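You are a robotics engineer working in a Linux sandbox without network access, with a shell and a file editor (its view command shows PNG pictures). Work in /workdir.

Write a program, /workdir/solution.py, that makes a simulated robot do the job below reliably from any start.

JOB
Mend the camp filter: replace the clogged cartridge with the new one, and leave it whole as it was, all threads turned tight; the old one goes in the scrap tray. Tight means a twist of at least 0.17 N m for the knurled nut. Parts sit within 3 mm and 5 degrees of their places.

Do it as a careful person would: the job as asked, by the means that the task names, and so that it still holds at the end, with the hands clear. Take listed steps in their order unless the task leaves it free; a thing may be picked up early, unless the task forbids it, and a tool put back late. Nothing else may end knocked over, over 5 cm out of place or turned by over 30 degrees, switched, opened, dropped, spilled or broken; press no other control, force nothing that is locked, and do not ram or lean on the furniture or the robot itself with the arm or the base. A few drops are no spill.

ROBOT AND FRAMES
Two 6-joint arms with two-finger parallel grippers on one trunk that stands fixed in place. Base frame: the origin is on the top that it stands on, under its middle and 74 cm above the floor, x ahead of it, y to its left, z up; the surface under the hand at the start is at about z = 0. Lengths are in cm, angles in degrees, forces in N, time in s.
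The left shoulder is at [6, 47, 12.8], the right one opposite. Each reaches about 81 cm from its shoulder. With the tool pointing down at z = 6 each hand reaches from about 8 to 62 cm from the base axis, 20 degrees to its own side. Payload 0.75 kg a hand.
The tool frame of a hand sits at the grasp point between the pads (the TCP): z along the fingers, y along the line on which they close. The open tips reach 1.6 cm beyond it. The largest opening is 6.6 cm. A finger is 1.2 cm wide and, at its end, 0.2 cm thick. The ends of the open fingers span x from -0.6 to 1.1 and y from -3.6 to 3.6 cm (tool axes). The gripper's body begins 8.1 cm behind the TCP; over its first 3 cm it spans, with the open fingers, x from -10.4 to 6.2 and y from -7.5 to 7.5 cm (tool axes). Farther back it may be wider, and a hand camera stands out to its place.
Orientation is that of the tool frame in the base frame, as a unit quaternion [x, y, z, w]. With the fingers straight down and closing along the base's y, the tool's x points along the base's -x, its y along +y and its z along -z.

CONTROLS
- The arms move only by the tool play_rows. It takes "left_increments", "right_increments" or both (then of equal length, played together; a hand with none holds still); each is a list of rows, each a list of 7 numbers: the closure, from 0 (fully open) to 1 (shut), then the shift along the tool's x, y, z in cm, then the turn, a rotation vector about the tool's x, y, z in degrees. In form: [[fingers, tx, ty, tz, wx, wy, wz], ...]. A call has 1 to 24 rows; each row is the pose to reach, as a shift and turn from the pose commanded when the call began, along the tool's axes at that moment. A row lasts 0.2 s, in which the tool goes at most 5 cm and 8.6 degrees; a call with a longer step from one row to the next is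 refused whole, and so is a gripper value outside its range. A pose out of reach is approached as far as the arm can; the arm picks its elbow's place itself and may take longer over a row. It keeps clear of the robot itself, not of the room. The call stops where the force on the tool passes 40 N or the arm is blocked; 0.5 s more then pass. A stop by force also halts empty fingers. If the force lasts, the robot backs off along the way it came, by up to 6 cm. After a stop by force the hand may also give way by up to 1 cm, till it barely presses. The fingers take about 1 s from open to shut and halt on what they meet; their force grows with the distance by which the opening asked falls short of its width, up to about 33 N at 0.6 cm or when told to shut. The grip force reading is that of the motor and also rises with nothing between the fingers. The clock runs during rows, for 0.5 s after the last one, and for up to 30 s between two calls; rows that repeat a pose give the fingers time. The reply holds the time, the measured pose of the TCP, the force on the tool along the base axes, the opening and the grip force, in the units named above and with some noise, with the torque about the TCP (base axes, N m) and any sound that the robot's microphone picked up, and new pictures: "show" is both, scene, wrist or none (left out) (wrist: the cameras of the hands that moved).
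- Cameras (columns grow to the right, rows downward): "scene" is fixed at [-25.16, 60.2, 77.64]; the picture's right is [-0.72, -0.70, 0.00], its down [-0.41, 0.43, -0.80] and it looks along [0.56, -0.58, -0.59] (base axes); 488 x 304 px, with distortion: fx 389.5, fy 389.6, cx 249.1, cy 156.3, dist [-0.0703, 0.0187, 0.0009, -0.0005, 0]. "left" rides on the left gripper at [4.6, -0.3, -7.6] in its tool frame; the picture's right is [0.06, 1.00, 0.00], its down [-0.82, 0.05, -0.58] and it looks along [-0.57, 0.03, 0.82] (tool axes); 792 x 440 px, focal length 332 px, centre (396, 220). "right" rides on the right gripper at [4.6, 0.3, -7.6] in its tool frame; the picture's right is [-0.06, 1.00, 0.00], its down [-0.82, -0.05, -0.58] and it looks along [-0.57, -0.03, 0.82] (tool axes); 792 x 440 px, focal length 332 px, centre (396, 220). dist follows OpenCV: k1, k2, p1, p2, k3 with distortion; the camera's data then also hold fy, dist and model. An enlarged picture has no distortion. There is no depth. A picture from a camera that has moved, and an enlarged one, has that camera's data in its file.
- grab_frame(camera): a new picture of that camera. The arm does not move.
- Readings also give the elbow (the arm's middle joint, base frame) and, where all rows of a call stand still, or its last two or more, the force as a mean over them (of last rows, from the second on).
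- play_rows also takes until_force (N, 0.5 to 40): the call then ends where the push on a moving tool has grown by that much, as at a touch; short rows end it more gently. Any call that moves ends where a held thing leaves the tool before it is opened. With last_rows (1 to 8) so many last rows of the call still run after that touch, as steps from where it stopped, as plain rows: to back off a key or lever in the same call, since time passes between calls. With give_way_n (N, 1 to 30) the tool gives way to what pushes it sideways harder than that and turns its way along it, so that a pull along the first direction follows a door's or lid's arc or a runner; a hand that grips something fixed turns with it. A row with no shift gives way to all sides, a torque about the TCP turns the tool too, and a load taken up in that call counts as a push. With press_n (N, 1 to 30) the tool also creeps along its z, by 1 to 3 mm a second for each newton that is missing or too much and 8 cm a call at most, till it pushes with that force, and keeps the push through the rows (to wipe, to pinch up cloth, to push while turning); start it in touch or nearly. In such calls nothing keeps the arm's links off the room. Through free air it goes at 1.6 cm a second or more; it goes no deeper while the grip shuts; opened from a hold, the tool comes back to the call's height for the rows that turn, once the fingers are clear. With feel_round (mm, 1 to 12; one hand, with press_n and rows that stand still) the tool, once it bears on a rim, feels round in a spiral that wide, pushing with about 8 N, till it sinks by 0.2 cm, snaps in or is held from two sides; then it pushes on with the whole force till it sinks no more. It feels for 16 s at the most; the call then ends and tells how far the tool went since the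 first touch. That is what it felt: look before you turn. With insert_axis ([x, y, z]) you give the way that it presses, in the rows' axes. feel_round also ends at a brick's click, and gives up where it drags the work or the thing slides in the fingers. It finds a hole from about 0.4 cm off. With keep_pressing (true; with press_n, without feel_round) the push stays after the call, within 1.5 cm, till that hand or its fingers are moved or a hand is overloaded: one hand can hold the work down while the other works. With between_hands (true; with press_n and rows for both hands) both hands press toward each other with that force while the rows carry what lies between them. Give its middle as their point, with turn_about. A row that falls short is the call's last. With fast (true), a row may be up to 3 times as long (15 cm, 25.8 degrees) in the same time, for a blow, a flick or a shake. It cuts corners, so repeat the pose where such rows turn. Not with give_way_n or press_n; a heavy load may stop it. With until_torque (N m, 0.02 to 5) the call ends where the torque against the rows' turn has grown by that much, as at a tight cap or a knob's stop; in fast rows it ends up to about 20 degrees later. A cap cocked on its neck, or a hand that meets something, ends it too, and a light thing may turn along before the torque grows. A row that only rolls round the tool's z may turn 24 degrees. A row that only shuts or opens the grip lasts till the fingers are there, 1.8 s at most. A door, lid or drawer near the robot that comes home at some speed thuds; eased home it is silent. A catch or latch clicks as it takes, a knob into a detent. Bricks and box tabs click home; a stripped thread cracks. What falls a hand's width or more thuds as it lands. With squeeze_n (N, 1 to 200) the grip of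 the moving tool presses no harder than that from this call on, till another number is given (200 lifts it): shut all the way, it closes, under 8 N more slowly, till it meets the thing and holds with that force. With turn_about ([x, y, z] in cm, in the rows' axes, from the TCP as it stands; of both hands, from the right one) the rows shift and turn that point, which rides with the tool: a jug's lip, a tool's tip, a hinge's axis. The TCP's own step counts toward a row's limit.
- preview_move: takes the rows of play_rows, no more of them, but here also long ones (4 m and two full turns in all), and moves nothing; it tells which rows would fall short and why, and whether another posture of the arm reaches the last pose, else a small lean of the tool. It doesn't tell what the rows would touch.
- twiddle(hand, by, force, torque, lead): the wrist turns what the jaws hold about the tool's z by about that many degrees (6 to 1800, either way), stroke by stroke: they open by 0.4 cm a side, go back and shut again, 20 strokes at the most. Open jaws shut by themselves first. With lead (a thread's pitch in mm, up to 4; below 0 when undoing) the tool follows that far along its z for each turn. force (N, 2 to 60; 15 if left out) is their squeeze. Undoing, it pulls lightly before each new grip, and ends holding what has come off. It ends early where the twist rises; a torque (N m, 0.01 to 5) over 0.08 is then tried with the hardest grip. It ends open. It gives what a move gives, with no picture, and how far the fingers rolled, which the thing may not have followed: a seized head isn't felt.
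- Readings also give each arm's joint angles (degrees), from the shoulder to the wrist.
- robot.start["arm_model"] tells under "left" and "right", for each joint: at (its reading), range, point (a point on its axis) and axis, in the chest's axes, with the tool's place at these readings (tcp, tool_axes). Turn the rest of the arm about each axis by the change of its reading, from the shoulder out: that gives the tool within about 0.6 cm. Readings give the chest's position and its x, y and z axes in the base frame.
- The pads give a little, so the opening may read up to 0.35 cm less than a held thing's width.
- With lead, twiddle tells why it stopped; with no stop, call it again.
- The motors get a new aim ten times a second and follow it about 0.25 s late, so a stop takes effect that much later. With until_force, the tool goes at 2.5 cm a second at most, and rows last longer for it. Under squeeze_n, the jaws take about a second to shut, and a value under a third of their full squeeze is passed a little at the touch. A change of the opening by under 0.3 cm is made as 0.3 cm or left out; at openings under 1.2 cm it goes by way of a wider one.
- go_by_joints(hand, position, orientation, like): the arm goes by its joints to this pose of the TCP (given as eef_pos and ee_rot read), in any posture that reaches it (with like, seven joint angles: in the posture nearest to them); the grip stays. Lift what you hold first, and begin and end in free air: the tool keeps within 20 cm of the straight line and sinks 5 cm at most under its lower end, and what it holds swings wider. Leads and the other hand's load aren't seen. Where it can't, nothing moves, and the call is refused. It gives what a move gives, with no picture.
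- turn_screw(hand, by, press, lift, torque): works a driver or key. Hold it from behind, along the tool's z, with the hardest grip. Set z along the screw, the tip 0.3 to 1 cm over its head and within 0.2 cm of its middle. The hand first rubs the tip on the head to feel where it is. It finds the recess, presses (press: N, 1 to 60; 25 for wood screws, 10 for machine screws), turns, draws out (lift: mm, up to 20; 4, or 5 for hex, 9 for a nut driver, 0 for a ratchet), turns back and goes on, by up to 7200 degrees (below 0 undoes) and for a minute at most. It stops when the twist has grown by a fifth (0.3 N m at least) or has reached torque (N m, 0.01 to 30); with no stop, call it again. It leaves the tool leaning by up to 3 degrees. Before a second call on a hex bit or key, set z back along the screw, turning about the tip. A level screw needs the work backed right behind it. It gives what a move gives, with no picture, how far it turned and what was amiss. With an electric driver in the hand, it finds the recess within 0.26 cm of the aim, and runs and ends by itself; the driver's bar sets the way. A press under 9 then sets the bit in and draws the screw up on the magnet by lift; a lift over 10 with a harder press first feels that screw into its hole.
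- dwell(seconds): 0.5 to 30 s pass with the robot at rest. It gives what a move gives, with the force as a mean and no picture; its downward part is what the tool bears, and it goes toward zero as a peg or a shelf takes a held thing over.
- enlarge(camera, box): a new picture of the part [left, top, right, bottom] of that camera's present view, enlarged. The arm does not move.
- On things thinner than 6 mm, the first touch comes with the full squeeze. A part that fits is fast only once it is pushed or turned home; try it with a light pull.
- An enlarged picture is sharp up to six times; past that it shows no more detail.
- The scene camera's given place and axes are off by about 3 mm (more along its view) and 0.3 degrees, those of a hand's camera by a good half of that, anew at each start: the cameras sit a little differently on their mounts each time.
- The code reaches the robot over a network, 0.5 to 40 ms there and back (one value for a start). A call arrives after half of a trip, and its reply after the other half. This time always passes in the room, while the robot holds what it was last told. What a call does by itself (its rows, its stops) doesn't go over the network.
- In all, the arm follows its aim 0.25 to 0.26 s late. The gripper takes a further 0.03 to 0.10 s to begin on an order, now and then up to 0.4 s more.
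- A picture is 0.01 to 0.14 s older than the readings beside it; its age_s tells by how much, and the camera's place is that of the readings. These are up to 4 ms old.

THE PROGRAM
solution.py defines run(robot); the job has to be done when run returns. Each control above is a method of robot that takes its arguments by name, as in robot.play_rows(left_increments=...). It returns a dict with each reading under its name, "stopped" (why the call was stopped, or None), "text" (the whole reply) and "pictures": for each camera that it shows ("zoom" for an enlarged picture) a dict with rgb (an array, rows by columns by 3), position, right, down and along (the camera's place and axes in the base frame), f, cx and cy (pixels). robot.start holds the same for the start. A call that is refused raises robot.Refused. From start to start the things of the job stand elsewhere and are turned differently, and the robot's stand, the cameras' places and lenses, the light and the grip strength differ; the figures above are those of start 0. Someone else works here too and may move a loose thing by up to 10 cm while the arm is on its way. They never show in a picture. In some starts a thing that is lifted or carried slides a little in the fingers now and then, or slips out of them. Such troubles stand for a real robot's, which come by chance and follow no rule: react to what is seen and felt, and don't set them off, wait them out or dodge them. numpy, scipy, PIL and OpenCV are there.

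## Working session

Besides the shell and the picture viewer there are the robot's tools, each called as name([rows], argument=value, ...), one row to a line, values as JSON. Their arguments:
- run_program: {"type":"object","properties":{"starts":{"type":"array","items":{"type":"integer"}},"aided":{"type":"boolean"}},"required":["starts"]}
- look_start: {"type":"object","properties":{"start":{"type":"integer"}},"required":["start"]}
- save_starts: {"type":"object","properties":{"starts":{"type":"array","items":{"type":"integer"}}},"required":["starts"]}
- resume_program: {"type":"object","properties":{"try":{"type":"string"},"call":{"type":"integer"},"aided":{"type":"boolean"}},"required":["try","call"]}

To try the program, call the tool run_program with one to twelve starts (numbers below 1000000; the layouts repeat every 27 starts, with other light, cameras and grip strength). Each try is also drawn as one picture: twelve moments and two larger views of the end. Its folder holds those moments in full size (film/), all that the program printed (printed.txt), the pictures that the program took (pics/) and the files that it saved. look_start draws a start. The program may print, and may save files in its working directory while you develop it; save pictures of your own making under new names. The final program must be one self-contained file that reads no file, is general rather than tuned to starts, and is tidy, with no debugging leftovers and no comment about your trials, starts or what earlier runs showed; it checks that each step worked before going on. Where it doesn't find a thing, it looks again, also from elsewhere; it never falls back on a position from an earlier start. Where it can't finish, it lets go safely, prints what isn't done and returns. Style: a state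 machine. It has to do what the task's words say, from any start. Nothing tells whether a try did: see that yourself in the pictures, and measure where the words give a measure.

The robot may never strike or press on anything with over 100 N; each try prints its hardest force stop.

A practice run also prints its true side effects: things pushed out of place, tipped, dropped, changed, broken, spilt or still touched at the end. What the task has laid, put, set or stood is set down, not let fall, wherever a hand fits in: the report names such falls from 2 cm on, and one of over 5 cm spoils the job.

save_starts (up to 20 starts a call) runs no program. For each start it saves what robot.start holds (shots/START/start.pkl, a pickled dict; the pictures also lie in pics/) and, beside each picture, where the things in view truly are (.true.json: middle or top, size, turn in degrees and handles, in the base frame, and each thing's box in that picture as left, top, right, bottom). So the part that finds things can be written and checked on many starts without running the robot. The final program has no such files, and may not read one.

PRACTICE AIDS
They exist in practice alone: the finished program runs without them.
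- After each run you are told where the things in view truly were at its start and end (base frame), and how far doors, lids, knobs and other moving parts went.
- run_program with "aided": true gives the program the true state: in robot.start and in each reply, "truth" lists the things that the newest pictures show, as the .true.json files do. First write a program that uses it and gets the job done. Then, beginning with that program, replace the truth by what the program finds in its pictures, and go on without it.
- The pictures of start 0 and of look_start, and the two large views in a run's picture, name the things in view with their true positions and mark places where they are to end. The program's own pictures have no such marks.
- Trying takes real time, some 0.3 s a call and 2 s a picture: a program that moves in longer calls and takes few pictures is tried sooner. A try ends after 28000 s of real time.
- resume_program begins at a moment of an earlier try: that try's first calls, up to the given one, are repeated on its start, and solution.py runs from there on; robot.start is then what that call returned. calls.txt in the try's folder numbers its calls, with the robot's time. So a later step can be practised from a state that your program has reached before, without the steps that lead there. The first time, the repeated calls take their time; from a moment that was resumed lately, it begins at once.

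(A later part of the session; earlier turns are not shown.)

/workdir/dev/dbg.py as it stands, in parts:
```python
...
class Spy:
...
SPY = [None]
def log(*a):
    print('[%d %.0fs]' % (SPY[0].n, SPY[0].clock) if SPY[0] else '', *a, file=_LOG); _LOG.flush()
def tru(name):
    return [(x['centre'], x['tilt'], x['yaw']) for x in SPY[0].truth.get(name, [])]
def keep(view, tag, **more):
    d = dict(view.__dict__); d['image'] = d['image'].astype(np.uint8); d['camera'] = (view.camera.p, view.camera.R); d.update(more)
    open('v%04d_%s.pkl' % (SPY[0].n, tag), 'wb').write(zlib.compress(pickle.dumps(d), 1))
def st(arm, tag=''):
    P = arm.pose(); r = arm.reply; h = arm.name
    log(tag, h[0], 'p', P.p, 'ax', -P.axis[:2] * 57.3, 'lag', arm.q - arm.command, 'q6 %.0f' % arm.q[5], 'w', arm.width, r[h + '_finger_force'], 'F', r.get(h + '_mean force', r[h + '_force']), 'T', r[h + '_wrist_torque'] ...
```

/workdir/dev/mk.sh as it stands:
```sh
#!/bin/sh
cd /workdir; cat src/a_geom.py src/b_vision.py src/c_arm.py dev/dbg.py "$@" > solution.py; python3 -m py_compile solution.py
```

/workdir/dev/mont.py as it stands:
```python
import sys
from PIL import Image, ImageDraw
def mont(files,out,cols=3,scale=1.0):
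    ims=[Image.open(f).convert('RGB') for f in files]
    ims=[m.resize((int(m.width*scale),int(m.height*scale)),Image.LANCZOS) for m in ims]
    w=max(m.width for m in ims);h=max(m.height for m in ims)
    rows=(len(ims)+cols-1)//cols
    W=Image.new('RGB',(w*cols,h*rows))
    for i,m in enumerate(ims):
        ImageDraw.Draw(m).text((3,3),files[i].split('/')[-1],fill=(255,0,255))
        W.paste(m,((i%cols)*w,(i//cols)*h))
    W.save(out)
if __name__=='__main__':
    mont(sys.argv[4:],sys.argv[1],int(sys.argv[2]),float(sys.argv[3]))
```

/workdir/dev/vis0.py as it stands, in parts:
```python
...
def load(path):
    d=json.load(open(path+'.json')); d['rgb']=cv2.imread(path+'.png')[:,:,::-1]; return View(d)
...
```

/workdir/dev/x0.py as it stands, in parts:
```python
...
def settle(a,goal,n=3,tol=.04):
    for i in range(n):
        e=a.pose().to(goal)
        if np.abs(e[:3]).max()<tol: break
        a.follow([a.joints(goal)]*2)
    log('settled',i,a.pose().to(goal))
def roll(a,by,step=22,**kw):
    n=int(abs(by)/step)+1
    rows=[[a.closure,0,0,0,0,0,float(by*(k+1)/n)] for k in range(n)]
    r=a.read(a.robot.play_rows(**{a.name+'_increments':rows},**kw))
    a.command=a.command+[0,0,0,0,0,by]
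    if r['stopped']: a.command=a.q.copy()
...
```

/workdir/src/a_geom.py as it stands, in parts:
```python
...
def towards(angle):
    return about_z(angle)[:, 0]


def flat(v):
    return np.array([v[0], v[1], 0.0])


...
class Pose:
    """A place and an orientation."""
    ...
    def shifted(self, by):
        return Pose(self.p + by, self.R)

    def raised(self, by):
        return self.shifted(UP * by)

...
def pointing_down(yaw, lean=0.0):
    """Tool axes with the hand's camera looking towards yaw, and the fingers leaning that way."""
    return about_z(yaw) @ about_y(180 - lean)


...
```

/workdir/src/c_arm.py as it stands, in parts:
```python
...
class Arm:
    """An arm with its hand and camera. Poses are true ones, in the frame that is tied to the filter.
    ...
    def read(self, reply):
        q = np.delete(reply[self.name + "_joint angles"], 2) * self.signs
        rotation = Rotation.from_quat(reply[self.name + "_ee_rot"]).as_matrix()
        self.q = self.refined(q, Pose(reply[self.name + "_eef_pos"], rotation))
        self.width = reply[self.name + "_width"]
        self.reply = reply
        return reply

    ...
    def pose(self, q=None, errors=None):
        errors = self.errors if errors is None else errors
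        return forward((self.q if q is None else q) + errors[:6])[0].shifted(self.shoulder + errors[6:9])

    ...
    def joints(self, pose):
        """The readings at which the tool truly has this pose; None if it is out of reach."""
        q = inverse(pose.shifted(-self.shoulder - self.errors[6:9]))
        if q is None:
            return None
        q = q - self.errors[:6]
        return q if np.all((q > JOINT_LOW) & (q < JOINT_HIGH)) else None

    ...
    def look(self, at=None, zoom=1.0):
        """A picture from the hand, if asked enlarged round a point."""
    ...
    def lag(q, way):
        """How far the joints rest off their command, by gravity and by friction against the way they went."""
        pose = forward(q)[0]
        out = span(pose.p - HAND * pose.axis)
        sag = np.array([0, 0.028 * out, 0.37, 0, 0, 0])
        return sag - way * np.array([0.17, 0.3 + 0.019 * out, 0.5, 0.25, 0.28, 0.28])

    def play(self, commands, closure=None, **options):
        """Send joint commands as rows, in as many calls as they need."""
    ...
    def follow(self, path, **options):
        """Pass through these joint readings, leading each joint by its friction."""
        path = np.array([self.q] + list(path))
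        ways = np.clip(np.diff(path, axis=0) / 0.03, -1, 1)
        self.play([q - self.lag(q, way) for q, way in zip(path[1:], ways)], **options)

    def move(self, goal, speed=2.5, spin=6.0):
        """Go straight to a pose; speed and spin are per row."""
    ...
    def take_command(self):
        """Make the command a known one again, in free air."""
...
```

```bash
cd /workdir && cut -c1-230 runs/010_start8/log.txt | tail -n +6; ls runs/010_start8/pics | grep png | tail -n 5
```

```text
[13 15s] [-0.76  0.71 -1.19 -0.73  2.57  0.62  0.1   0.06  0.02 -0.18  0.11  0.05  0.1   0.31  0.17]
[14 15s] hole [ 31.99 -15.25  19.62] 29 in hand [-0.12 -0.27  3.15] | true [([32.0, -4.8, 18.8], 0, -90.0), ([32.0, -15.2, 18.8], 0, -90.0)] [([32.0, -10.0, 9.4], 0, -90.0)]
[21 23s] settled 2 [ 0.06 -0.    0.02 -0.15  0.04  0.07]
[22 23s] hole [ 32.07 -15.4   19.62] 28 in hand [-0.    0.14  0.41] | true [([32.0, -4.8, 18.8], 0, -90.0), ([32.0, -15.2, 18.8], 0, -90.0)] [([32.0, -10.0, 9.4], 0, -90.0)]
[25 26s] settled 2 [ 0.03 -0.05 -0.01 -0.04  0.07  0.02]
[26 28s] gripped r p [ 32.08 -15.36  20.12] ax [-0.11 -0.14] lag [ 0.03  1.1   0.38  0.   -0.15  0.09] q6 149 w 2.29 18.8 F [2.55, 3.73, 1.04] T [-0.29, 0.11, 0.0]
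[27 31s] turned r p [ 31.98 -15.29  20.19] ax [ 0.   -0.28] lag [ 0.11  1.05  0.31  0.18 -0.07  0.69] q6 -150 w 2.27 18.4 F [3.5, 5.1, 5.4] T [0.25, 0.02, 0.0]
[29 35s] settled 0 [ 0.03 -0.04 -0.01 -0.12  0.15 -0.9 ]
[30 35s] hole [ 32.1  -15.43  19.7 ] 30 in hand [0.07 0.01 0.45] | true [([32.0, -4.8, 18.8], 0, -90.0), ([32.0, -15.2, 18.9], 0, -149.0)] [([32.0, -10.0, 9.4], 0, -90.0)]
[33 38s] settled 2 [ 0.05  0.03 -0.07 -0.09 -0.09  0.02]
[34 39s] gripped r p [ 32.07 -15.46  20.27] ax [ 0.04 -0.08] lag [-0.03  1.01  0.36  0.09  0.09 -0.02] q6 149 w 2.31 19.6 F [-1.24, -0.85, -1.17] T [-0.08, -0.02, -0.05]
[35 43s] turned r p [ 31.97 -15.44  20.34] ax [0.06 0.1 ] lag [ 0.14  1.02  0.23 -0.02  0.36  0.96] q6 -150 w 2.31 18.9 F [-0.5, -1.3, 1.8] T [0.4, -0.07, -0.04]
[40 50s] settled 2 [ 0.08 -0.01 -0.14 -0.11 -0.02  0.06]
[41 50s] hole [ 32.13 -15.55  19.79] 24 in hand [0.03 0.08 0.58] | true [([32.2, -4.9, 18.8], 0, -91.0), ([32.0, -15.3, 19.0], 0, 150.0)] [([32.1, -10.1, 9.4], 0, -91.0)]
[44 53s] settled 2 [0.03 0.   0.05 0.04 0.02 0.05]
[45 54s] gripped r p [ 32.12 -15.52  20.22] ax [-0.06 -0.01] lag [ 0.05  1.13  0.47 -0.04 -0.15  0.1 ] q6 149 w 2.14 18.9 F [3.1, 3.97, 1.4] T [-0.3, 0.02, -0.01]
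[46 58s] turned r p [ 32.01 -15.43  20.29] ax [ 0.12 -0.22] lag [ 0.12  1.09  0.37  0.23 -0.06  0.41] q6 -151 w 2.14 19.3 F [1.4, 4.0, 2.7] T [0.18, 0.0, -0.06]
[51 65s] settled 2 [-0.01 -0.08 -0.03 -0.22  0.24  0.12]
[52 65s] hole [ 32.14 -15.55  19.87] 30 in hand [ 0.02 -0.02  0.49] | true [([32.3, -4.9, 18.8], 0, -91.0), ([32.1, -15.3, 19.1], 0, 89.0)] [([32.2, -10.1, 9.4], 0, -91.0)]
[52 65s] settled 0 [-0.02  0.03 -0.01 -0.12  0.19  0.18]
[53 66s] gripped r p [ 32.14 -15.45  20.38] ax [-0.18 -0.28] lag [ 0.05  1.06  0.42  0.04 -0.3   0.19] q6 149 w 2.29 19.4 F [2.45, 3.02, 0.75] T [-0.07, -0.05, -0.03]
[54 69s] turned r p [ 32.09 -15.43  20.47] ax [-0.14 -0.37] lag [ 0.08  0.99  0.33  0.13 -0.19  0.93] q6 -150 w 2.29 18.8 F [1.1, 1.8, -0.7] T [0.41, -0.04, -0.05]
[55 71s] pulled r p [ 32.06 -15.45  20.49] ax [-0.12 -0.3 ] lag [ 0.03  1.14  0.99 -0.03 -0.56 -0.03] q6 -150 w 2.29 18.6 F [-2.9, -4.3, -12.3] T [0.33, -0.31, 0.04]
[56 71s] hole [ 32.   -15.57  19.95] 24 in hand [0.   0.01 0.49] | true [([32.3, -5.0, 18.8], 0, -91.0), ([32.0, -15.4, 19.2], 0, 28.0)] [([32.2, -10.2, 9.4], 0, -91.0)]
[57 71s] back r p [ 32.06 -15.44  20.47] ax [-0.09 -0.28] lag [ 0.11  1.02  0.29  0.11 -0.08  0.21] q6 -151 w 2.29 19.1 F [3.8, 5.2, 2.8] T [-0.14, 0.33, -0.04]
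[62 79s] settled 2 [ 0.01 -0.02  0.05 -0.02 -0.06 -0.09]
[63 79s] hole [ 32.11 -15.55  19.95] 33 in hand [0.15 0.09 0.4 ] | true [([32.3, -5.0, 18.8], 0, -91.0), ([32.0, -15.4, 19.2], 0, 29.0)] [([32.2, -10.2, 9.4], 0, -91.0)]
[66 82s] settled 2 [ 0.05  0.04  0.02 -0.05 -0.01  0.07]
[67 83s] gripped r p [ 32.09 -15.62  20.43] ax [-0.05 -0.02] lag [-0.02  0.97  0.61 -0.03 -0.12  0.06] q6 149 w 2.29 18.8 F [-1.0, -0.77, -0.67] T [-0.1, -0.04, -0.01]
[68 86s] turned r p [ 32.01 -15.6   20.5 ] ax [ 0.13 -0.  ] lag [0.01 0.99 0.44 0.1  0.15 0.9 ] q6 -150 w 2.29 19.4 F [-0.6, -0.4, 1.7] T [0.31, -0.15, -0.06]
[69 87s] pulled r p [ 31.95 -15.64  20.53] ax [0.25 0.2 ] lag [ 0.05  1.15  0.95 -0.04 -0.37 -0.34] q6 -150 w 2.29 18.9 F [-6.3, -5.2, -13.7] T [0.29, -0.32, 0.02]
[70 87s] hole [ 31.99 -15.74  20.04] 18 in hand [ 0.13 -0.01  0.47] | true [([32.5, -5.1, 18.8], 0, -93.0), ([32.0, -15.5, 19.3], 0, -33.0)] [([32.3, -10.3, 9.4], 0, -93.0)]
[71 88s] back r p [ 31.96 -15.64  20.52] ax [0.24 0.13] lag [0.03 0.98 0.41 0.1  0.37 0.21] q6 -151 w 2.29 18.7 F [2.3, 2.2, 3.6] T [-0.36, 0.28, -0.03]
[76 95s] settled 2 [-0.01 -0.1   0.12  0.   -0.07 -0.06]
[77 95s] hole [ 32.1  -15.74  20.04] 32 in hand [0.03 0.09 0.31] | true [([32.5, -5.1, 18.8], 0, -93.0), ([32.0, -15.5, 19.3], 0, -33.0)] [([32.3, -10.3, 9.4], 0, -93.0)]
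[80 98s] settled 2 [ 0.07 -0.12  0.01 -0.09 -0.1  -0.08]
[81 99s] gripped r p [ 32.13 -15.65  20.49] ax [-0.04 -0.15] lag [ 0.02  1.2   0.31  0.07 -0.16  0.05] q6 149 w 2.14 19.1 F [1.98, 2.28, 0.22] T [-0.25, 0.24, -0.03]
[82 103s] turned r p [ 32.05 -15.61  20.58] ax [-0.09 -0.22] lag [ 0.14  1.12  0.26  0.07 -0.1   0.56] q6 -151 w 2.14 18.9 F [6.4, 9.9, 7.3] T [-0.11, 0.12, -0.01]
[83 104s] pulled r p [ 31.99 -15.66  20.59] ax [ 0.17 -0.05] lag [-0.02  1.18  0.95  0.09 -0.34 -0.05] q6 -151 w 2.14 19.2 F [-5.4, -8.9, -14.9] T [0.43, -0.27, 0.04]
[84 104s] hole [ 31.91 -15.79  20.12] 21 in hand [ 0.01 -0.    0.44] | true [([32.5, -5.2, 18.8], 0, -93.0), ([32.0, -15.6, 19.3], 0, -93.0)] [([32.2, -10.4, 9.4], 0, -93.0)]
[85 105s] back r p [ 31.99 -15.66  20.59] ax [ 0.14 -0.02] lag [0.13 1.16 0.2  0.12 0.22 0.35] q6 -151 w 2.14 19.1 F [3.1, 4.9, 2.5] T [-0.12, 0.21, -0.03]
[90 112s] settled 2 [-0.02 -0.05  0.21  0.05 -0.17  0.11]
[91 112s] hole [ 32.02 -15.8   20.12] 32 in hand [0.09 0.08 0.26] | true [([32.5, -5.2, 18.8], 0, -93.0), ([32.0, -15.6, 19.3], 0, -93.0)] [([32.2, -10.4, 9.4], 0, -93.0)]
[94 115s] settled 2 [-0.01  0.    0.12  0.05 -0.01  0.09]
[95 116s] gripped r p [ 32.03 -15.81  20.49] ax [-0.01  0.03] lag [-0.    1.14  0.56 -0.03 -0.19  0.09] q6 149 w 2.29 19.3 F [0.41, 1.24, -0.98] T [-0.04, -0.06, -0.03]
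[96 119s] turned r p [ 31.93 -15.77  20.57] ax [0.21 0.  ] lag [0.06 1.14 0.4  0.16 0.09 0.9 ] q6 -150 w 2.29 19.4 F [-4.0, -4.2, -0.4] T [0.43, -0.04, -0.03]
[97 120s] pulled r p [ 31.86 -15.82  20.62] ax [0.38 0.2 ] lag [ 0.01  1.16  0.9   0.01 -0.3  -0.28] q6 -150 w 2.29 19.5 F [-9.2, -9.4, -11.4] T [0.37, -0.26, 0.06]
[98 120s] hole [ 31.87 -15.93  20.2 ] 27 in hand [ 0.1  -0.    0.38] | true [([32.7, -5.3, 18.8], 0, -94.0), ([31.9, -15.7, 19.4], 0, -152.0)] [([32.3, -10.5, 9.4], 0, -94.0)]
[99 121s] back r p [ 31.86 -15.82  20.61] ax [0.39 0.21] lag [0.07 1.17 0.29 0.17 0.45 0.24] q6 -151 w 2.29 19.4 F [-0.4, 1.8, -1.5] T [-0.28, 0.2, -0.07]
[104 128s] settled 2 [-0.07  0.02  0.14 -0.01 -0.07  0.01]
[105 128s] hole [ 31.99 -15.93  20.2 ] 31 in hand [0.14 0.02 0.32] | true [([32.7, -5.3, 18.8], 0, -94.0), ([31.9, -15.7, 19.4], 0, -152.0)] [([32.3, -10.5, 9.4], 0, -94.0)]
[108 131s] settled 2 [ 0.01 -0.08  0.02 -0.25  0.09  0.05]
[109 133s] gripped r p [ 31.98 -15.95  20.66] ax [ 0.04 -0.06] lag [-0.03  1.05  0.51  0.07 -0.09  0.1 ] q6 149 w 2.29 19.3 F [1.16, 1.39, 0.51] T [-0.27, 0.25, 0.02]
[110 136s] turned r p [ 31.91 -15.9   20.71] ax [ 0.07 -0.04] lag [0.08 1.06 0.41 0.08 0.03 0.58] q6 -151 w 2.27 18.6 F [3.6, 5.0, 3.9] T [0.06, 0.06, -0.02]
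[111 137s] pulled r p [ 31.87 -15.95  20.86] ax [0.16 0.03] lag [-0.02  1.1   0.79  0.02 -0.27 -0.01] q6 -151 w 2.27 19.1 F [-5.1, -5.2, -7.2] T [0.24, -0.24, 0.03]
[112 137s] hole [ 31.88 -16.03  20.29] 25 in hand [ 0.1  -0.02  0.53] | true [([32.9, -5.5, 18.8], 0, -95.0), ([32.0, -15.8, 19.6], 0, 146.0)] [([32.4, -10.6, 9.4], 0, -95.0)]
[113 138s] back r p [ 31.91 -15.92  20.88] ax [ 0.07 -0.04] lag [0.07 1.03 0.12 0.08 0.35 0.08] q6 -151 w 2.27 19.2 F [-0.8, -1.1, -0.1] T [-0.28, 0.14, -0.01]
[118 145s] settled 2 [-0.05  0.01  0.11  0.12 -0.09  0.03]
[119 145s] hole [ 32.05 -15.97  20.29] 32 in hand [0.21 0.09 0.35] | true [([32.9, -5.5, 18.8], 0, -95.0), ([32.0, -15.8, 19.4], 0, 145.0)] [([32.4, -10.6, 9.4], 0, -95.0)]
[122 148s] settled 2 [ 0.02 -0.02 -0.09 -0.18  0.03 -0.08]
[123 149s] gripped r p [ 32.07 -15.98  20.85] ax [-0.16 -0.07] lag [ 0.    1.02  0.34 -0.08 -0.03 -0.08] q6 149 w 2.16 18.5 F [2.19, 3.16, 1.99] T [-0.15, 0.25, 0.07]
[124 153s] turned r p [ 32.01 -15.87  20.86] ax [-0.23 -0.27] lag [ 0.13  0.98  0.38 -0.   -0.22  0.59] q6 -151 w 2.16 18.5 F [-1.7, 0.0, 0.9] T [0.29, -0.15, -0.02]
[125 154s] pulled r p [ 32.   -15.89  21.21] ax [-0.21 -0.23] lag [ 0.    1.11  0.41 -0.01  0.02 -0.14] q6 -151 w 2.16 18.2 F [-6.0, -7.0, -7.1] T [0.22, -0.22, 0.07]
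[126 154s] hole [ 31.83 -16.04  20.37] 11 in hand [-0.1  -0.01  0.81] | true [([32.9, -5.5, 18.8], 0, -95.0), ([32.0, -15.8, 19.8], 0, 85.0)] [([32.4, -10.6, 9.4], 0, -95.0)]
[127 154s] back r p [ 32.12 -15.84  21.17] ax [-0.46 -0.42] lag [ 0.08  0.97 -0.18 -0.08  0.09 -0.02] q6 -151 w 2.16 18.8 F [0.7, 1.3, 1.4] T [0.15, -0.02, -0.04]
[132 162s] settled 2 [-0.06 -0.05  0.15  0.02 -0.07 -0.01]
[133 162s] hole [ 32.08 -15.91  20.37] 30 in hand [0.24 0.14 0.3 ] | true [([32.9, -5.5, 18.8], 0, -95.0), ([32.0, -15.8, 19.4], 0, 93.0)] [([32.4, -10.6, 9.4], 0, -95.0)]
[136 165s] settled 2 [ 0.06  0.03 -0.14 -0.19  0.2   0.02]
[137 166s] gripped r p [ 32.01 -15.9   20.99] ax [-0.14 -0.28] lag [ 0.05  0.83  0.49  0.07 -0.13  0.08] q6 149 w 2.25 18.6 F [-0.9, -0.75, 0.42] T [0.05, -0.18, -0.01]
[138 169s] turned r p [ 32.01 -15.9   21.01] ax [-0.22 -0.25] lag [ 0.09  0.81  0.48 -0.01 -0.13  0.46] q6 -151 w 2.25 19.0 F [-1.9, -1.3, 0.7] T [0.08, 0.07, 0.03]
[139 170s] pulled r p [ 31.99 -15.93  21.2 ] ax [-0.14 -0.14] lag [-0.    1.14  0.64 -0.01 -0.15 -0.1 ] q6 -151 w 2.25 18.9 F [-2.7, -1.7, -3.6] T [0.0, -0.05, 0.06]
[140 170s] hole [ 31.88 -16.08  20.45] 19 in hand [-0.03 -0.    0.71] | true [([32.9, -5.5, 18.8], 0, -95.0), ([31.9, -15.9, 19.7], 0, 34.0)] [([32.4, -10.6, 9.4], 0, -95.0)]
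[141 171s] back r p [ 32.09 -15.84  21.14] ax [-0.38 -0.44] lag [ 0.05  0.83  0.23 -0.01 -0.14  0.27] q6 -151 w 2.18 17.0 F [3.9, 4.6, 4.2] T [-0.11, 0.21, -0.01]
[146 179s] settled 2 [ 0.04  0.05  0.1   0.35 -0.25  0.01]
[147 179s] hole [ 32.06 -15.93  20.45] 35 in hand [0.33 0.15 0.37] | true [([32.9, -5.5, 18.8], 0, -95.0), ([32.0, -15.8, 19.4], 0, 39.0)] [([32.4, -10.6, 9.4], 0, -95.0)]
[150 182s] settled 2 [ 0.11  0.06 -0.08 -0.01  0.04 -0.04]
[151 183s] gripped r p [ 31.99 -16.    21.04] ax [-0.08 -0.03] lag [ 0.02  0.86  0.51 -0.04  0.04  0.07] q6 149 w 2.31 18.8 F [-1.3, -1.27, -0.91] T [-0.05, -0.02, -0.03]
[152 186s] turned r p [ 31.94 -15.89  21.13] ax [-0.07 -0.27] lag [0.1  0.84 0.37 0.12 0.03 0.18] q6 -151 w 2.31 18.5 F [-0.2, 0.8, 1.3] T [0.17, -0.09, 0.02]
[153 187s] pulled r p [ 31.9  -15.95  21.22] ax [ 0.08 -0.09] lag [-0.01  1.15  0.84 -0.   -0.26 -0.26] q6 -151 w 2.31 18.1 F [-2.8, -3.2, -4.3] T [0.12, -0.15, 0.0]
[154 187s] hole [ 31.95 -16.06  20.54] 26 in hand [0.13 0.02 0.66] | true [([32.9, -5.5, 18.8], 0, -95.0), ([32.0, -15.9, 19.6], 0, -22.0)] [([32.4, -10.6, 9.4], 0, -95.0)]
[155 188s] back r p [ 31.94 -15.91  21.14] ax [-0.03 -0.3 ] lag [ 0.06  0.82  0.38  0.17  0.05 -0.15] q6 -151 w 2.31 18.8 F [3.8, 6.6, 6.3] T [-0.31, 0.23, -0.01]
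[159 194s] [([32.9, -5.5, 18.8], 0, -95.0), ([32.0, -15.8, 19.4], 0, -21.0)] [([32.4, -10.6, 9.4], 0, -95.0)]
157_right.png
165_right.png
173_right.png
181_right.png
187_right.png
```

```bash
cd /workdir && sed -n '150,160p' runs/010_start8/calls.txt | cut -c1-200; cat > dev/e8.py <<'EOF'
def resume(robot,start,errors,names=('right',)):
    now=robot.start
    first=pickle.load(open('/workdir/shots/%d/start.pkl'%start,'rb'))
    robot=SPY[0]=Spy(robot); robot.start=first
    arms={}
    for h in names:
        a=arms[h]=Arm(robot,h); a.errors=np.array(errors[h]); a.read(now); a.command=a.q-a.lag(a.q,0)
    return robot,arms
def run(robot):
    print(list(robot.start.keys()))
    robot,arms=resume(robot,8,{'right':[-0.76,0.71,-1.19,-0.73,2.57,0.62,0.1,0.06,0.02,-0.18,0.11,0.05,0.1,0.31,0.17]}); a=arms['right']
    a.closure=1.0; a.take_command(); st(a)
    P0=a.pose(); a.move(P0.raised(1.5),speed=.3); st(a); v=a.look(); keep(v,'up'); log(tru('knurled nut'))
    a.move(a.pose().raised(3)); roll(a,150); keep(a.look(),'up'); keep(a.look(np.array([32,-15.8,18.7]),4),'rod')
    a.move(a.pose().shifted([-2,-2,0])); keep(a.look(np.array([32,-15.8,18.7]),5),'rod')
    a.move(Pose([24,-24,21],pointing_down(45,30))); keep(a.look(np.array([32,-15.8,18.7]),5),'rod')
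EOF
dev/mk.sh dev/x0.py dev/e8.py
```

```text
150 181.5 s play_rows
151 182.8 s play_rows
152 186.3 s play_rows
153 187.4 s play_rows
154 187.4 s grab_frame
155 188.2 s play_rows
156 189.2 s play_rows
157 192.5 s play_rows
158 194.5 s play_rows
159 194.6 s grab_frame
160 195.7 s play_rows
```

resume_program(try="010_start8", call=155, aided=true)

```text
start 8: the program ran to its end; ended at 197 s after 11 calls; force stops 0; side effects: wf nut1 is still touched; picture: runs/011_start8/film.png
truly, at the start (base frame, cm): new cartridge middle [31.0, -28.6, 4.3], turned -55.0 degrees; carbon block middle [32.0, -10.0, 13.2], turned -90.0 degrees; strainer disc middle [32.0, -10.0, 14.5], turned -90.0 degrees; filter dome middle [32.0, -10.0, 10.0], turned -90.0 degrees; yoke bar middle [32.0, -10.0, 17.5], turned -90.0 degrees; knurled nut middle [32.0, -4.8, 18.8], turned -90.0 degrees; knurled nut middle [32.0, -15.2, 18.8], turned -90.0 degrees; clogged cartridge middle [32.0, -10.0, 8.1], turned -90.0 degrees; scrap top [33.0, 17.0, 0.4], turned -90.0 degrees; filter base middle [32.0, -10.0, 9.4], turned -90.0 degrees; filter leaflet middle [53.9, 24.2, 13.3], turned -96.0 degrees; scrap tray middle [33.0, 17.0, 1.3], turned -90.0 degrees
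truly, at the end (base frame, cm): new cartridge middle [31.0, -28.6, 4.3], turned -55.0 degrees; carbon block middle [32.4, -10.6, 13.2], turned -95.0 degrees; strainer disc middle [32.4, -10.6, 14.5], turned -95.0 degrees; filter dome middle [32.4, -10.6, 10.0], turned -95.0 degrees; yoke bar middle [32.4, -10.6, 17.5], turned -95.0 degrees; knurled nut middle [32.9, -5.5, 18.8], turned -95.0 degrees; knurled nut middle [24.5, -23.7, 19.2], turned 178.0 degrees; clogged cartridge middle [32.4, -10.6, 8.1], turned -95.0 degrees; scrap top [33.0, 17.0, 0.4], turned -90.0 degrees; filter base middle [32.4, -10.6, 9.4], turned -95.0 degrees; filter leaflet middle [53.9, 24.2, 13.3], turned -96.0 degrees; scrap tray middle [33.0, 17.0, 1.3], turned -90.0 degrees
['stopped', 'text', 'clock', 'left_eef_pos', 'left_ee_rot', 'left_force', 'left_wrist_torque', 'left_width', 'left_finger_force', 'left_joint angles', 'left_elbow', 'right_eef_pos', 'right_ee_rot', 'right_force', 'right_wrist_torque', 'right_width', 'right_finger_force', 'right_joint angles', 'right_elbow', "right joints allow a turn about the tool's z of", 'chest position', 'chest axes', 'truth', 'pictures', 'arm_model']
```

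```bash
cd /workdir && cat runs/011_start8/log.txt; ls runs/011_start8/pics/*.png; python3 dev/mont.py pics/m.png 2 1 $(ls runs/011_start8/pics/*.png | tail -n 4)
```

```text
[1 189s]  r p [ 31.93 -15.9   21.13] ax [ 0.01 -0.29] lag [0.01 1.12 0.38 0.   0.   0.  ] q6 -151 w 2.31 19.2 F [0.3, 1.3, -1.1] T [0.02, -0.02, 0.03]
[2 191s]  r p [ 31.92 -15.93  22.61] ax [ 0.   -0.29] lag [-0.01  0.89  1.01  0.   -0.35 -0.  ] q6 -151 w 2.31 19.2 F [-4.9, -6.5, -7.9] T [0.25, -0.24, 0.03]
[3 191s] [([32.9, -5.5, 18.8], 0, -95.0), ([32.0, -15.8, 21.0], 0, -22.0)]
runs/011_start8/pics/187_right.png
runs/011_start8/pics/190_right.png
runs/011_start8/pics/191_zoom.png
runs/011_start8/pics/193_zoom.png
runs/011_start8/pics/195_zoom.png
```

View /workdir/pics/m.png

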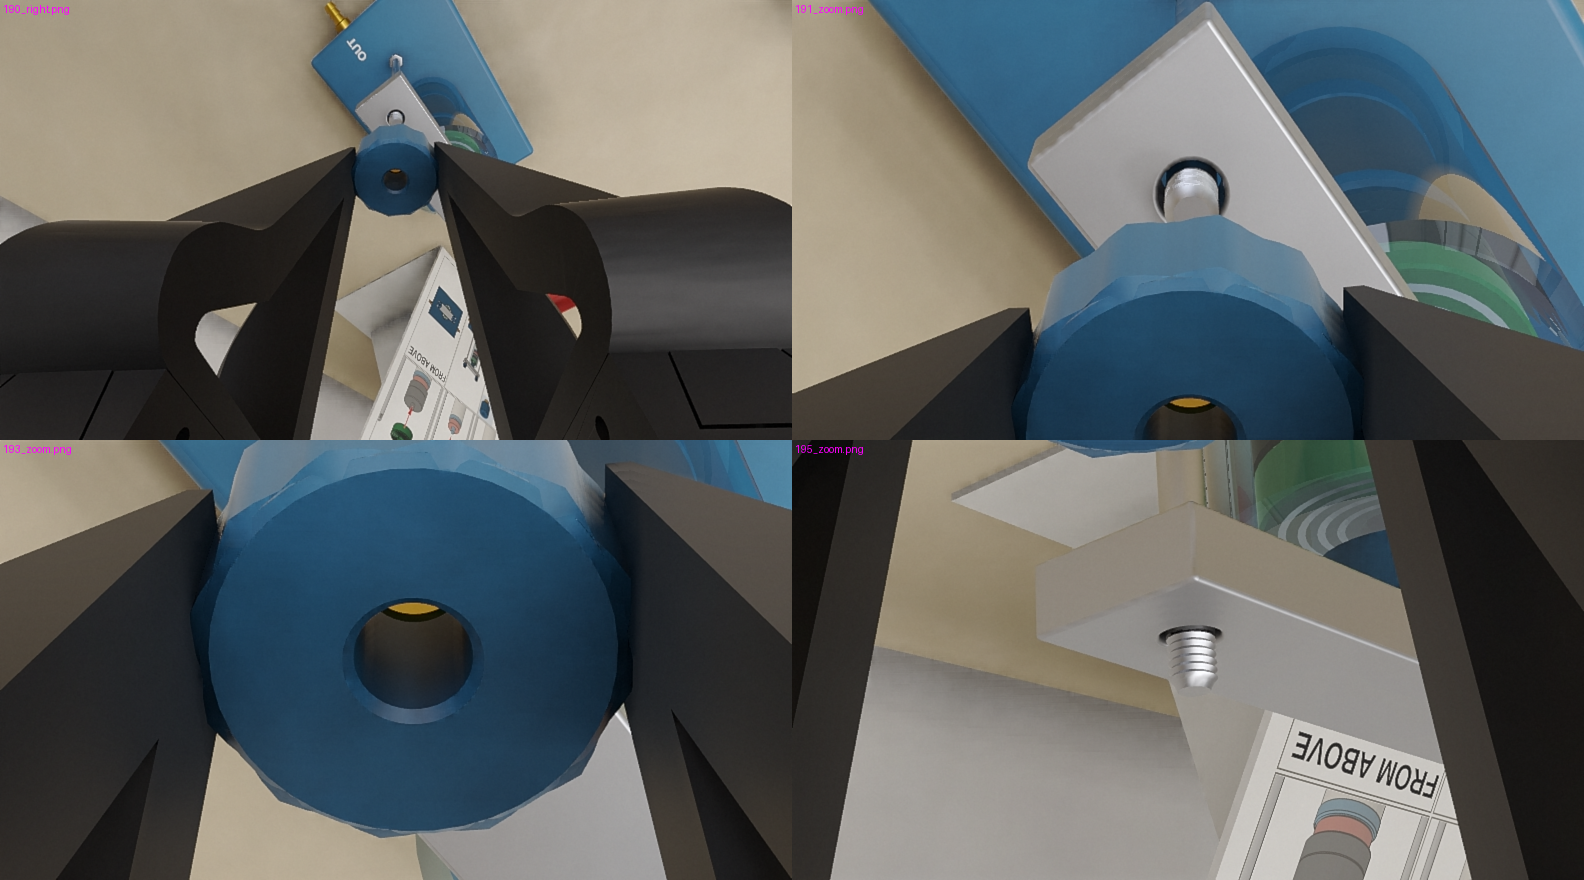

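```bash
cd /workdir && cat >> dev/x0.py <<'EOF'
def resume(robot,start,errors,names=('right',)):
    now=robot.start
    first=pickle.load(open('/workdir/shots/%d/start.pkl'%start,'rb'))
    robot=SPY[0]=Spy(robot); robot.start=first
    arms={}
    for h in names:
        a=arms[h]=Arm(robot,h); a.errors=np.array(errors[h]); a.read(now); a.command=a.q-a.lag(a.q,0)
    return robot,arms
EOF
cat > dev/e8.py <<'EOF'
def run(robot):
    robot,arms=resume(robot,8,{'right':[-0.76,0.71,-1.19,-0.73,2.57,0.62,0.1,0.06,0.02,-0.18,0.11,0.05,0.1,0.31,0.17]}); a=arms['right']
    a.closure=1.0; a.take_command(); st(a)
    P0=a.pose(); P0=P0.raised(-.2)
    def T(tag): a.look(); log('   ',tag,tru('knurled nut')[-1],tru('filter base'))
    for d in (0,.1,.15,.2,.25,.3):
        log('=== offset',d)
        G=P0.shifted(d*towards(-45))
        a.move(G.raised(.8),speed=.3); settle(a,G.raised(.8)); T('hover')
        a.move(G,speed=.15); st(a,'down'); T('down')
        a.follow([a.joints(G.raised(-.4))]*3); st(a,'push'); T('push')
        roll(a,300); st(a,'turn'); T('turn')
        c=a.command.copy()
        a.follow([a.joints(a.pose().raised(.6))]*3); st(a,'pull'); T('pull')
        a.play([c]); roll(a,-300); st(a,'undone'); T('undone')
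        P0=Pose(flat(a.pose().p)+[0,0,P0.p[2]],P0.R)
        a.move(a.pose().raised(1),speed=.2); st(a,'up'); T('up')
EOF
dev/mk.sh dev/x0.py dev/e8.py
```

```text
(no output)
```

resume_program(try="010_start8", call=155, aided=true)

```text
start 8: the program ran to its end; ended at 303 s after 110 calls; force stops 0; side effects: wf base was pushed out of place; picture: runs/012_start8/film.png
truly, at the start (base frame, cm): new cartridge middle [31.0, -28.6, 4.3], turned -55.0 degrees; carbon block middle [32.0, -10.0, 13.2], turned -90.0 degrees; strainer disc middle [32.0, -10.0, 14.5], turned -90.0 degrees; filter dome middle [32.0, -10.0, 10.0], turned -90.0 degrees; yoke bar middle [32.0, -10.0, 17.5], turned -90.0 degrees; knurled nut middle [32.0, -4.8, 18.8], turned -90.0 degrees; knurled nut middle [32.0, -15.2, 18.8], turned -90.0 degrees; clogged cartridge middle [32.0, -10.0, 8.1], turned -90.0 degrees; scrap top [33.0, 17.0, 0.4], turned -90.0 degrees; filter base middle [32.0, -10.0, 9.4], turned -90.0 degrees; filter leaflet middle [53.9, 24.2, 13.3], turned -96.0 degrees; scrap tray middle [33.0, 17.0, 1.3], turned -90.0 degrees
truly, at the end (base frame, cm): new cartridge middle [31.0, -28.6, 4.3], turned -55.0 degrees; carbon block middle [35.2, -15.7, 13.2], turned -126.0 degrees; strainer disc middle [35.2, -15.7, 14.5], turned -123.0 degrees; filter dome middle [35.1, -15.7, 10.0], turned -126.0 degrees; yoke bar middle [35.1, -15.7, 17.5], turned -127.0 degrees; knurled nut middle [38.3, -11.6, 18.8], turned -127.0 degrees; knurled nut middle [32.0, -19.8, 19.4], turned 34.0 degrees; clogged cartridge middle [35.2, -15.7, 8.1], turned -127.0 degrees; scrap top [33.0, 17.0, 0.4], turned -90.0 degrees; filter base middle [35.2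, -15.7, 9.4], turned -127.0 degrees; filter leaflet middle [53.9, 24.2, 13.3], turned -96.0 degrees; scrap tray middle [33.0, 17.0, 1.3], turned -90.0 degrees
```

```bash
cd /workdir && cut -c1-190 runs/012_start8/log.txt
```

```text
[1 189s]  r p [ 31.93 -15.9   21.13] ax [ 0.01 -0.29] lag [0.01 1.12 0.38 0.   0.   0.  ] q6 -151 w 2.31 19.2 F [0.3, 1.3, -1.1] T [0.02, -0.02, 0.03]
[1 189s] === offset 0
[5 193s] settled 2 [-0.04  0.06 -0.04  0.01 -0.    0.06]
[6 193s]     hover ([32.0, -15.9, 20.2], 0, -22.0) [([32.4, -10.6, 9.4], 0, -95.0)]
[7 195s] down r p [ 31.9  -15.93  21.02] ax [ 0.22 -0.06] lag [-0.03  0.87 -0.48  0.    0.82  0.1 ] q6 -151 w 2.31 19.0 F [5.4, 6.2, 12.0] T [-0.48, 0.17, 0.01]
[8 195s]     down ([32.0, -15.8, 19.4], 0, -21.0) [([32.4, -10.6, 9.4], 0, -95.0)]
[9 196s] push r p [ 31.9  -15.94  21.02] ax [-0.22 -0.53] lag [ 0.    0.76 -0.1  -0.01  0.49 -0.1 ] q6 -152 w 2.31 18.7 F [3.0, 4.7, 8.0] T [-0.43, 0.15, -0.04]
[10 196s]     push ([32.0, -15.8, 19.4], 0, -21.0) [([32.4, -10.6, 9.4], 0, -95.0)]
[11 200s] turn r p [ 32.03 -16.02  20.93] ax [-0.47 -0.53] lag [-0.1   0.69  0.18 -0.21  0.13 -0.79] q6 148 w 2.31 19.1 F [-1.6, -2.1, 1.9] T [0.1, -0.28, 0.01]
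[12 200s]     turn ([32.0, -15.8, 19.4], 0, 40.0) [([32.4, -10.6, 9.4], 0, -95.0)]
[13 201s] pull r p [ 31.91 -16.1   20.98] ax [-0.09 -0.35] lag [ 0.1   1.24  1.25  0.18 -0.72 -0.23] q6 148 w 2.31 18.5 F [-8.0, -7.4, -19.0] T [0.33, -0.37, -0.06]
[14 201s]     pull ([31.9, -15.9, 19.4], 0, 40.0) [([32.4, -10.7, 9.4], 0, -95.0)]
[16 205s] undone r p [ 31.85 -15.98  21.02] ax [-0.34 -0.7 ] lag [ 0.02  0.51  0.25 -0.01  0.19  0.71] q6 -151 w 2.31 19.5 F [1.3, 0.6, 6.1] T [-0.21, 0.23, -0.05]
[17 205s]     undone ([31.9, -15.9, 19.4], 0, -21.0) [([32.4, -10.7, 9.4], 0, -95.0)]
[18 207s] up r p [ 31.72 -16.1   21.63] ax [-0.02 -0.27] lag [ 0.05  1.24  1.33  0.02 -0.59 -0.03] q6 -151 w 2.31 19.0 F [-3.5, -3.2, -7.3] T [0.29, -0.17, -0.04]
[19 207s]     up ([31.8, -16.0, 20.1], 0, -21.0) [([32.4, -10.7, 9.4], 0, -95.0)]
[19 207s] === offset 0.1
[23 211s] settled 2 [ 0.01  0.01  0.05  0.   -0.03 -0.13]
[24 211s]     hover ([31.9, -16.1, 20.1], 0, -20.0) [([32.4, -10.7, 9.4], 0, -95.0)]
[25 213s] down r p [ 31.79 -16.03  21.07] ax [-0.03 -0.66] lag [ 0.08  0.67 -0.32  0.21  0.22  0.1 ] q6 -151 w 2.25 19.8 F [7.4, 9.9, 13.2] T [-0.34, 0.31, -0.05]
[26 213s]     down ([31.9, -15.9, 19.4], 0, -10.0) [([32.3, -10.8, 9.4], 0, -95.0)]
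[27 214s] push r p [ 31.78 -16.04  21.06] ax [-0.47 -1.01] lag [ 0.15  0.62  0.01  0.1  -0.01  0.4 ] q6 -151 w 2.25 19.7 F [5.8, 9.8, 11.3] T [-0.33, 0.23, -0.08]
[28 214s]     push ([31.9, -15.9, 19.4], 0, -10.0) [([32.3, -10.8, 9.4], 0, -95.0)]
[29 218s] turn r p [ 32.02 -16.51  20.97] ax [-0.47 -0.37] lag [-0.35  0.56  0.27 -0.3   0.29 -0.73] q6 148 w 2.16 17.4 F [7.0, 4.6, 13.4] T [-0.47, 0.15, 0.04]
[30 218s]     turn ([32.0, -16.2, 19.4], 0, 58.0) [([32.7, -11.1, 9.4], 0, -98.0)]
[31 219s] pull r p [ 31.93 -16.57  21.  ] ax [-0.17 -0.18] lag [ 0.12  1.22  1.25  0.12 -0.78 -0.06] q6 148 w 2.16 20.0 F [-7.1, -6.8, -18.2] T [0.41, -0.4, -0.06]
[32 219s]     pull ([31.9, -16.3, 19.4], 0, 58.0) [([32.6, -11.2, 9.4], 0, -98.0)]
[34 223s] undone r p [ 31.78 -16.38  21.02] ax [-0.14 -0.44] lag [-0.12  0.55  0.19 -0.01  0.53  0.88] q6 -151 w 2.16 19.7 F [0.4, -0.4, 9.8] T [0.18, 0.06, -0.04]
[35 223s]     undone ([31.9, -16.3, 19.4], 0, -3.0) [([32.6, -11.1, 9.4], 0, -98.0)]
[36 225s] up r p [ 31.67 -16.48  21.62] ax [ 0.12 -0.13] lag [ 0.04  1.25  1.36  0.05 -0.73 -0.19] q6 -151 w 2.16 19.8 F [-2.5, -3.1, -7.4] T [0.3, -0.15, 0.02]
[37 225s]     up ([31.8, -16.4, 20.0], 0, -3.0) [([32.6, -11.1, 9.4], 0, -98.0)]
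[37 225s] === offset 0.15
[41 229s] settled 2 [-0.02  0.02  0.12  0.06 -0.03 -0.17]
[42 229s]     hover ([32.0, -16.5, 20.0], 0, -2.0) [([32.6, -11.1, 9.4], 0, -98.0)]
[43 231s] down r p [ 31.86 -16.61  21.15] ax [-0.2  -0.37] lag [-0.01  0.68 -0.46 -0.12  0.48 -0.04] q6 -152 w 2.16 19.8 F [5.1, 7.7, 14.9] T [-0.43, 0.18, -0.01]
[44 231s]     down ([32.0, -16.5, 19.6], 0, -2.0) [([32.6, -11.1, 9.4], 0, -98.0)]
[45 232s] push r p [ 31.66 -16.49  21.05] ax [-0.32 -0.8 ] lag [ 0.24  0.68 -0.06  0.08  0.25  0.05] q6 -152 w 2.16 19.1 F [3.5, 4.3, 12.1] T [-0.24, 0.32, 0.06]
[46 232s]     push ([31.9, -16.3, 19.4], 0, -2.0) [([32.6, -11.2, 9.4], 0, -98.0)]
[47 235s] turn r p [ 32.06 -17.1   20.96] ax [-0.4   0.03] lag [-0.47  0.66  0.13 -0.52  0.65 -0.85] q6 147 w 2.16 19.4 F [5.4, 0.5, 11.8] T [-0.19, 0.13, 0.02]
[48 235s]     turn ([32.0, -16.8, 19.4], 0, 58.0) [([33.1, -11.7, 9.4], 0, -102.0)]
[49 237s] pull r p [ 31.87 -17.26  21.01] ax [0.14 0.41] lag [ 0.13  1.19  1.25  0.19 -0.46 -0.21] q6 147 w 2.16 19.3 F [-8.9, -7.9, -18.3] T [0.25, -0.45, -0.03]
[50 237s]     pull ([31.8, -16.9, 19.4], 0, 59.0) [([33.0, -11.8, 9.4], 0, -103.0)]
[52 241s] undone r p [ 31.67 -17.01  21.03] ax [ 0.11 -0.03] lag [-0.17  0.51  0.2  -0.09  1.03  0.85] q6 -151 w 2.16 19.2 F [-1.2, -3.1, 9.9] T [0.09, -0.09, -0.07]
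[53 241s]     undone ([31.9, -16.9, 19.4], 0, -3.0) [([33.0, -11.8, 9.4], 0, -103.0)]
[54 243s] up r p [ 31.58 -17.1   21.86] ax [0.31 0.2 ] lag [ 0.02  1.21  0.98  0.07 -0.4  -0.09] q6 -151 w 2.16 19.9 F [-3.0, -3.2, -8.4] T [0.21, -0.25, -0.02]
[55 243s]     up ([31.8, -17.0, 20.3], 0, -3.0) [([33.0, -11.8, 9.4], 0, -103.0)]
[55 243s] === offset 0.2
[59 246s] settled 2 [-0.02  0.03  0.   -0.05  0.07 -0.1 ]
[60 246s]     hover ([32.0, -17.2, 20.1], 0, -2.0) [([33.0, -11.8, 9.4], 0, -103.0)]
[61 248s] down r p [ 31.72 -17.35  21.16] ax [-0.26 -0.47] lag [-0.01  0.28 -0.11 -0.11  0.31 -0.17] q6 -153 w 2.16 19.3 F [6.5, 6.0, 15.7] T [-0.28, 0.39, 0.02]
[62 248s]     down ([31.9, -17.2, 19.6], 1, -2.0) [([33.0, -11.8, 9.4], 0, -103.0)]
[63 250s] push r p [ 31.75 -17.32  21.16] ax [-0.56 -0.79] lag [ 0.01  0.49 -0.06 -0.1   0.28 -0.11] q6 -153 w 2.16 19.6 F [5.8, 7.2, 14.0] T [-0.42, 0.22, 0.0]
[64 250s]     push ([32.0, -17.1, 19.6], 1, -2.0) [([33.0, -11.8, 9.4], 0, -103.0)]
[65 253s] turn r p [ 31.68 -17.18  21.15] ax [-0.41 -1.15] lag [ 0.04  0.5  -0.04  0.25  0.08 -0.42] q6 147 w 2.16 19.5 F [-0.3, 1.4, 2.6] T [0.12, -0.1, -0.02]
[66 253s]     turn ([31.6, -16.8, 19.6], 1, 59.0) [([33.0, -11.8, 9.4], 0, -103.0)]
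[67 254s] pull r p [ 31.58 -17.3   21.46] ax [-0.2 -0.8] lag [ 0.15  1.13  0.81 -0.06 -0.19  0.11] q6 147 w 2.16 19.1 F [-5.5, -4.9, -7.4] T [0.2, -0.25, -0.05]
[68 254s]     pull ([31.6, -16.9, 19.9], 1, 59.0) [([33.0, -11.8, 9.4], 0, -103.0)]
[70 258s]   ROBOT: play_rows stopped in row 7 (right hand): the held thing left the tool; the commanded pose is now the measured one ['stopped in row 7 (right hand): the held thing left the 
[70 258s] undone r p [ 32.79 -17.5   21.49] ax [-2.42 -1.75] lag [0. 0. 0. 0. 0. 0.] q6 4 w 0.0 25.7 F [0.5, 0.8, 1.1] T [0.08, -0.2, -0.03]
[71 258s]     undone ([32.0, -19.6, 19.4], 0, 35.0) [([35.1, -15.4, 9.4], 0, -126.0)]
[72 260s] up r p [ 32.65 -17.38  22.61] ax [-2.44 -1.77] lag [ 0.16  1.03  0.6  -0.05 -0.12  0.26] q6 4 w 0.0 25.6 F [0.6, -0.7, -6.4] T [0.25, -0.23, -0.01]
[73 260s]     up ([32.0, -19.6, 19.4], 0, 35.0) [([35.1, -15.4, 9.4], 0, -126.0)]
[73 260s] === offset 0.25
[78 270s] settled 2 [ 0.12 -0.12 -0.72 -0.78  0.84 -0.23]
[79 270s]     hover ([32.0, -19.6, 19.4], 0, 35.0) [([35.1, -15.4, 9.4], 0, -126.0)]
[80 272s] down r p [ 32.72 -17.57  21.44] ax [-0.65 -1.02] lag [ 0.26 -0.63 -0.06 -0.02  0.01  0.1 ] q6 -154 w 0.0 26.0 F [3.5, 3.4, 6.3] T [-0.24, 0.29, 0.01]
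[81 272s]     down ([32.0, -19.6, 19.4], 0, 35.0) [([35.1, -15.4, 9.4], 0, -126.0)]
[82 274s] push r p [ 32.71 -17.52  21.3 ] ax [-0.66 -1.11] lag [ 0.26  0.29 -0.02  0.06  0.15  0.09] q6 -154 w 0.0 25.6 F [4.9, 4.8, 2.7] T [-0.21, 0.1, 0.0]
[83 274s]     push ([32.0, -19.6, 19.4], 0, 35.0) [([35.1, -15.4, 9.4], 0, -126.0)]
[84 277s] turn r p [ 32.83 -17.64  21.37] ax [-0.83 -0.99] lag [ 0.13  0.24 -0.1  -0.15  0.24 -0.42] q6 146 w 0.0 26.2 F [4.3, 3.7, 4.7] T [-0.19, 0.23, 0.0]
[85 277s]     turn ([32.0, -19.6, 19.4], 0, 35.0) [([35.1, -15.4, 9.4], 0, -126.0)]
[86 278s] pull r p [ 32.74 -17.68  21.98] ax [-0.75 -0.93] lag [0.16 1.09 0.31 0.03 0.03 0.17] q6 146 w 0.0 25.7 F [4.1, 4.3, -2.2] T [0.04, 0.02, 0.0]
[87 278s]     pull ([32.0, -19.6, 19.4], 0, 35.0) [([35.1, -15.4, 9.4], 0, -126.0)]
[89 282s] undone r p [ 32.8  -17.61  21.43] ax [-0.91 -1.16] lag [ 0.16  0.12 -0.05 -0.09  0.14  0.8 ] q6 -153 w 0.0 25.7 F [1.6, 2.4, 1.3] T [0.19, -0.09, -0.01]
[90 282s]     undone ([32.0, -19.6, 19.4], 0, 35.0) [([35.1, -15.4, 9.4], 0, -126.0)]
[91 284s] up r p [ 32.65 -17.59  22.48] ax [-0.94 -1.15] lag [ 0.21  1.08  0.73  0.   -0.38 -0.07] q6 -153 w 0.0 26.5 F [0.7, 0.2, -7.8] T [0.26, -0.16, 0.02]
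[92 284s]     up ([32.0, -19.6, 19.4], 0, 35.0) [([35.1, -15.4, 9.4], 0, -126.0)]
[92 284s] === offset 0.3
[96 289s] settled 2 [ 0.15 -0.04 -0.54 -0.44  0.71  0.01]
[97 289s]     hover ([32.0, -19.6, 19.4], 0, 35.0) [([35.1, -15.4, 9.4], 0, -126.0)]
[98 291s] down r p [ 32.72 -17.87  21.39] ax [-0.44 -1.05] lag [ 0.25 -0.66 -0.02  0.11  0.05  0.24] q6 -154 w 0.0 26.6 F [3.3, 3.3, 5.9] T [-0.2, 0.32, -0.02]
[99 291s]     down ([32.0, -19.6, 19.4], 0, 35.0) [([35.1, -15.4, 9.4], 0, -126.0)]
[100 292s] push r p [ 32.8  -17.92  21.24] ax [-0.71 -0.87] lag [ 0.23  0.34  0.02 -0.13  0.19  0.12] q6 -154 w 0.0 25.5 F [1.5, -0.1, -1.6] T [0.08, 0.04, 0.02]
[101 292s]     push ([38.1, -11.2, 18.8], 0, -126.0) [([35.1, -15.4, 9.4], 0, -126.0)]
[102 296s] turn r p [ 32.8  -17.86  21.31] ax [-0.81 -0.98] lag [ 0.29  0.32 -0.1  -0.14  0.19 -0.26] q6 145 w 0.0 25.7 F [7.9, 6.8, 4.1] T [-0.17, 0.24, 0.0]
[103 296s]     turn ([32.0, -19.8, 19.4], 0, 34.0) [([35.2, -15.7, 9.4], 0, -127.0)]
[104 297s] pull r p [ 32.76 -17.89  21.93] ax [-0.9  -1.06] lag [ 0.18  0.96  0.4   0.   -0.17  0.13] q6 145 w 0.0 25.5 F [4.2, 4.7, -1.2] T [-0.13, 0.1, 0.0]
[105 297s]     pull ([32.0, -19.8, 19.4], 0, 34.0) [([35.2, -15.7, 9.4], 0, -127.0)]
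[107 301s] undone r p [ 32.77 -17.9   21.4 ] ax [-0.88 -1.08] lag [ 0.27  0.14 -0.04 -0.11  0.18  0.62] q6 -154 w 0.0 26.2 F [-3.1, -1.8, -3.3] T [0.17, -0.22, 0.02]
[108 301s]     undone ([32.0, -19.8, 19.4], 0, 34.0) [([35.2, -15.7, 9.4], 0, -127.0)]
[109 303s] up r p [ 32.64 -17.95  22.4 ] ax [-0.86 -1.01] lag [ 0.16  1.05  0.88  0.01 -0.4   0.28] q6 -154 w 0.0 25.3 F [0.6, -1.4, -7.5] T [0.31, -0.14, 0.01]
[110 303s]     up ([32.0, -19.8, 19.4], 0, 34.0) [([35.2, -15.7, 9.4], 0, -127.0)]
```

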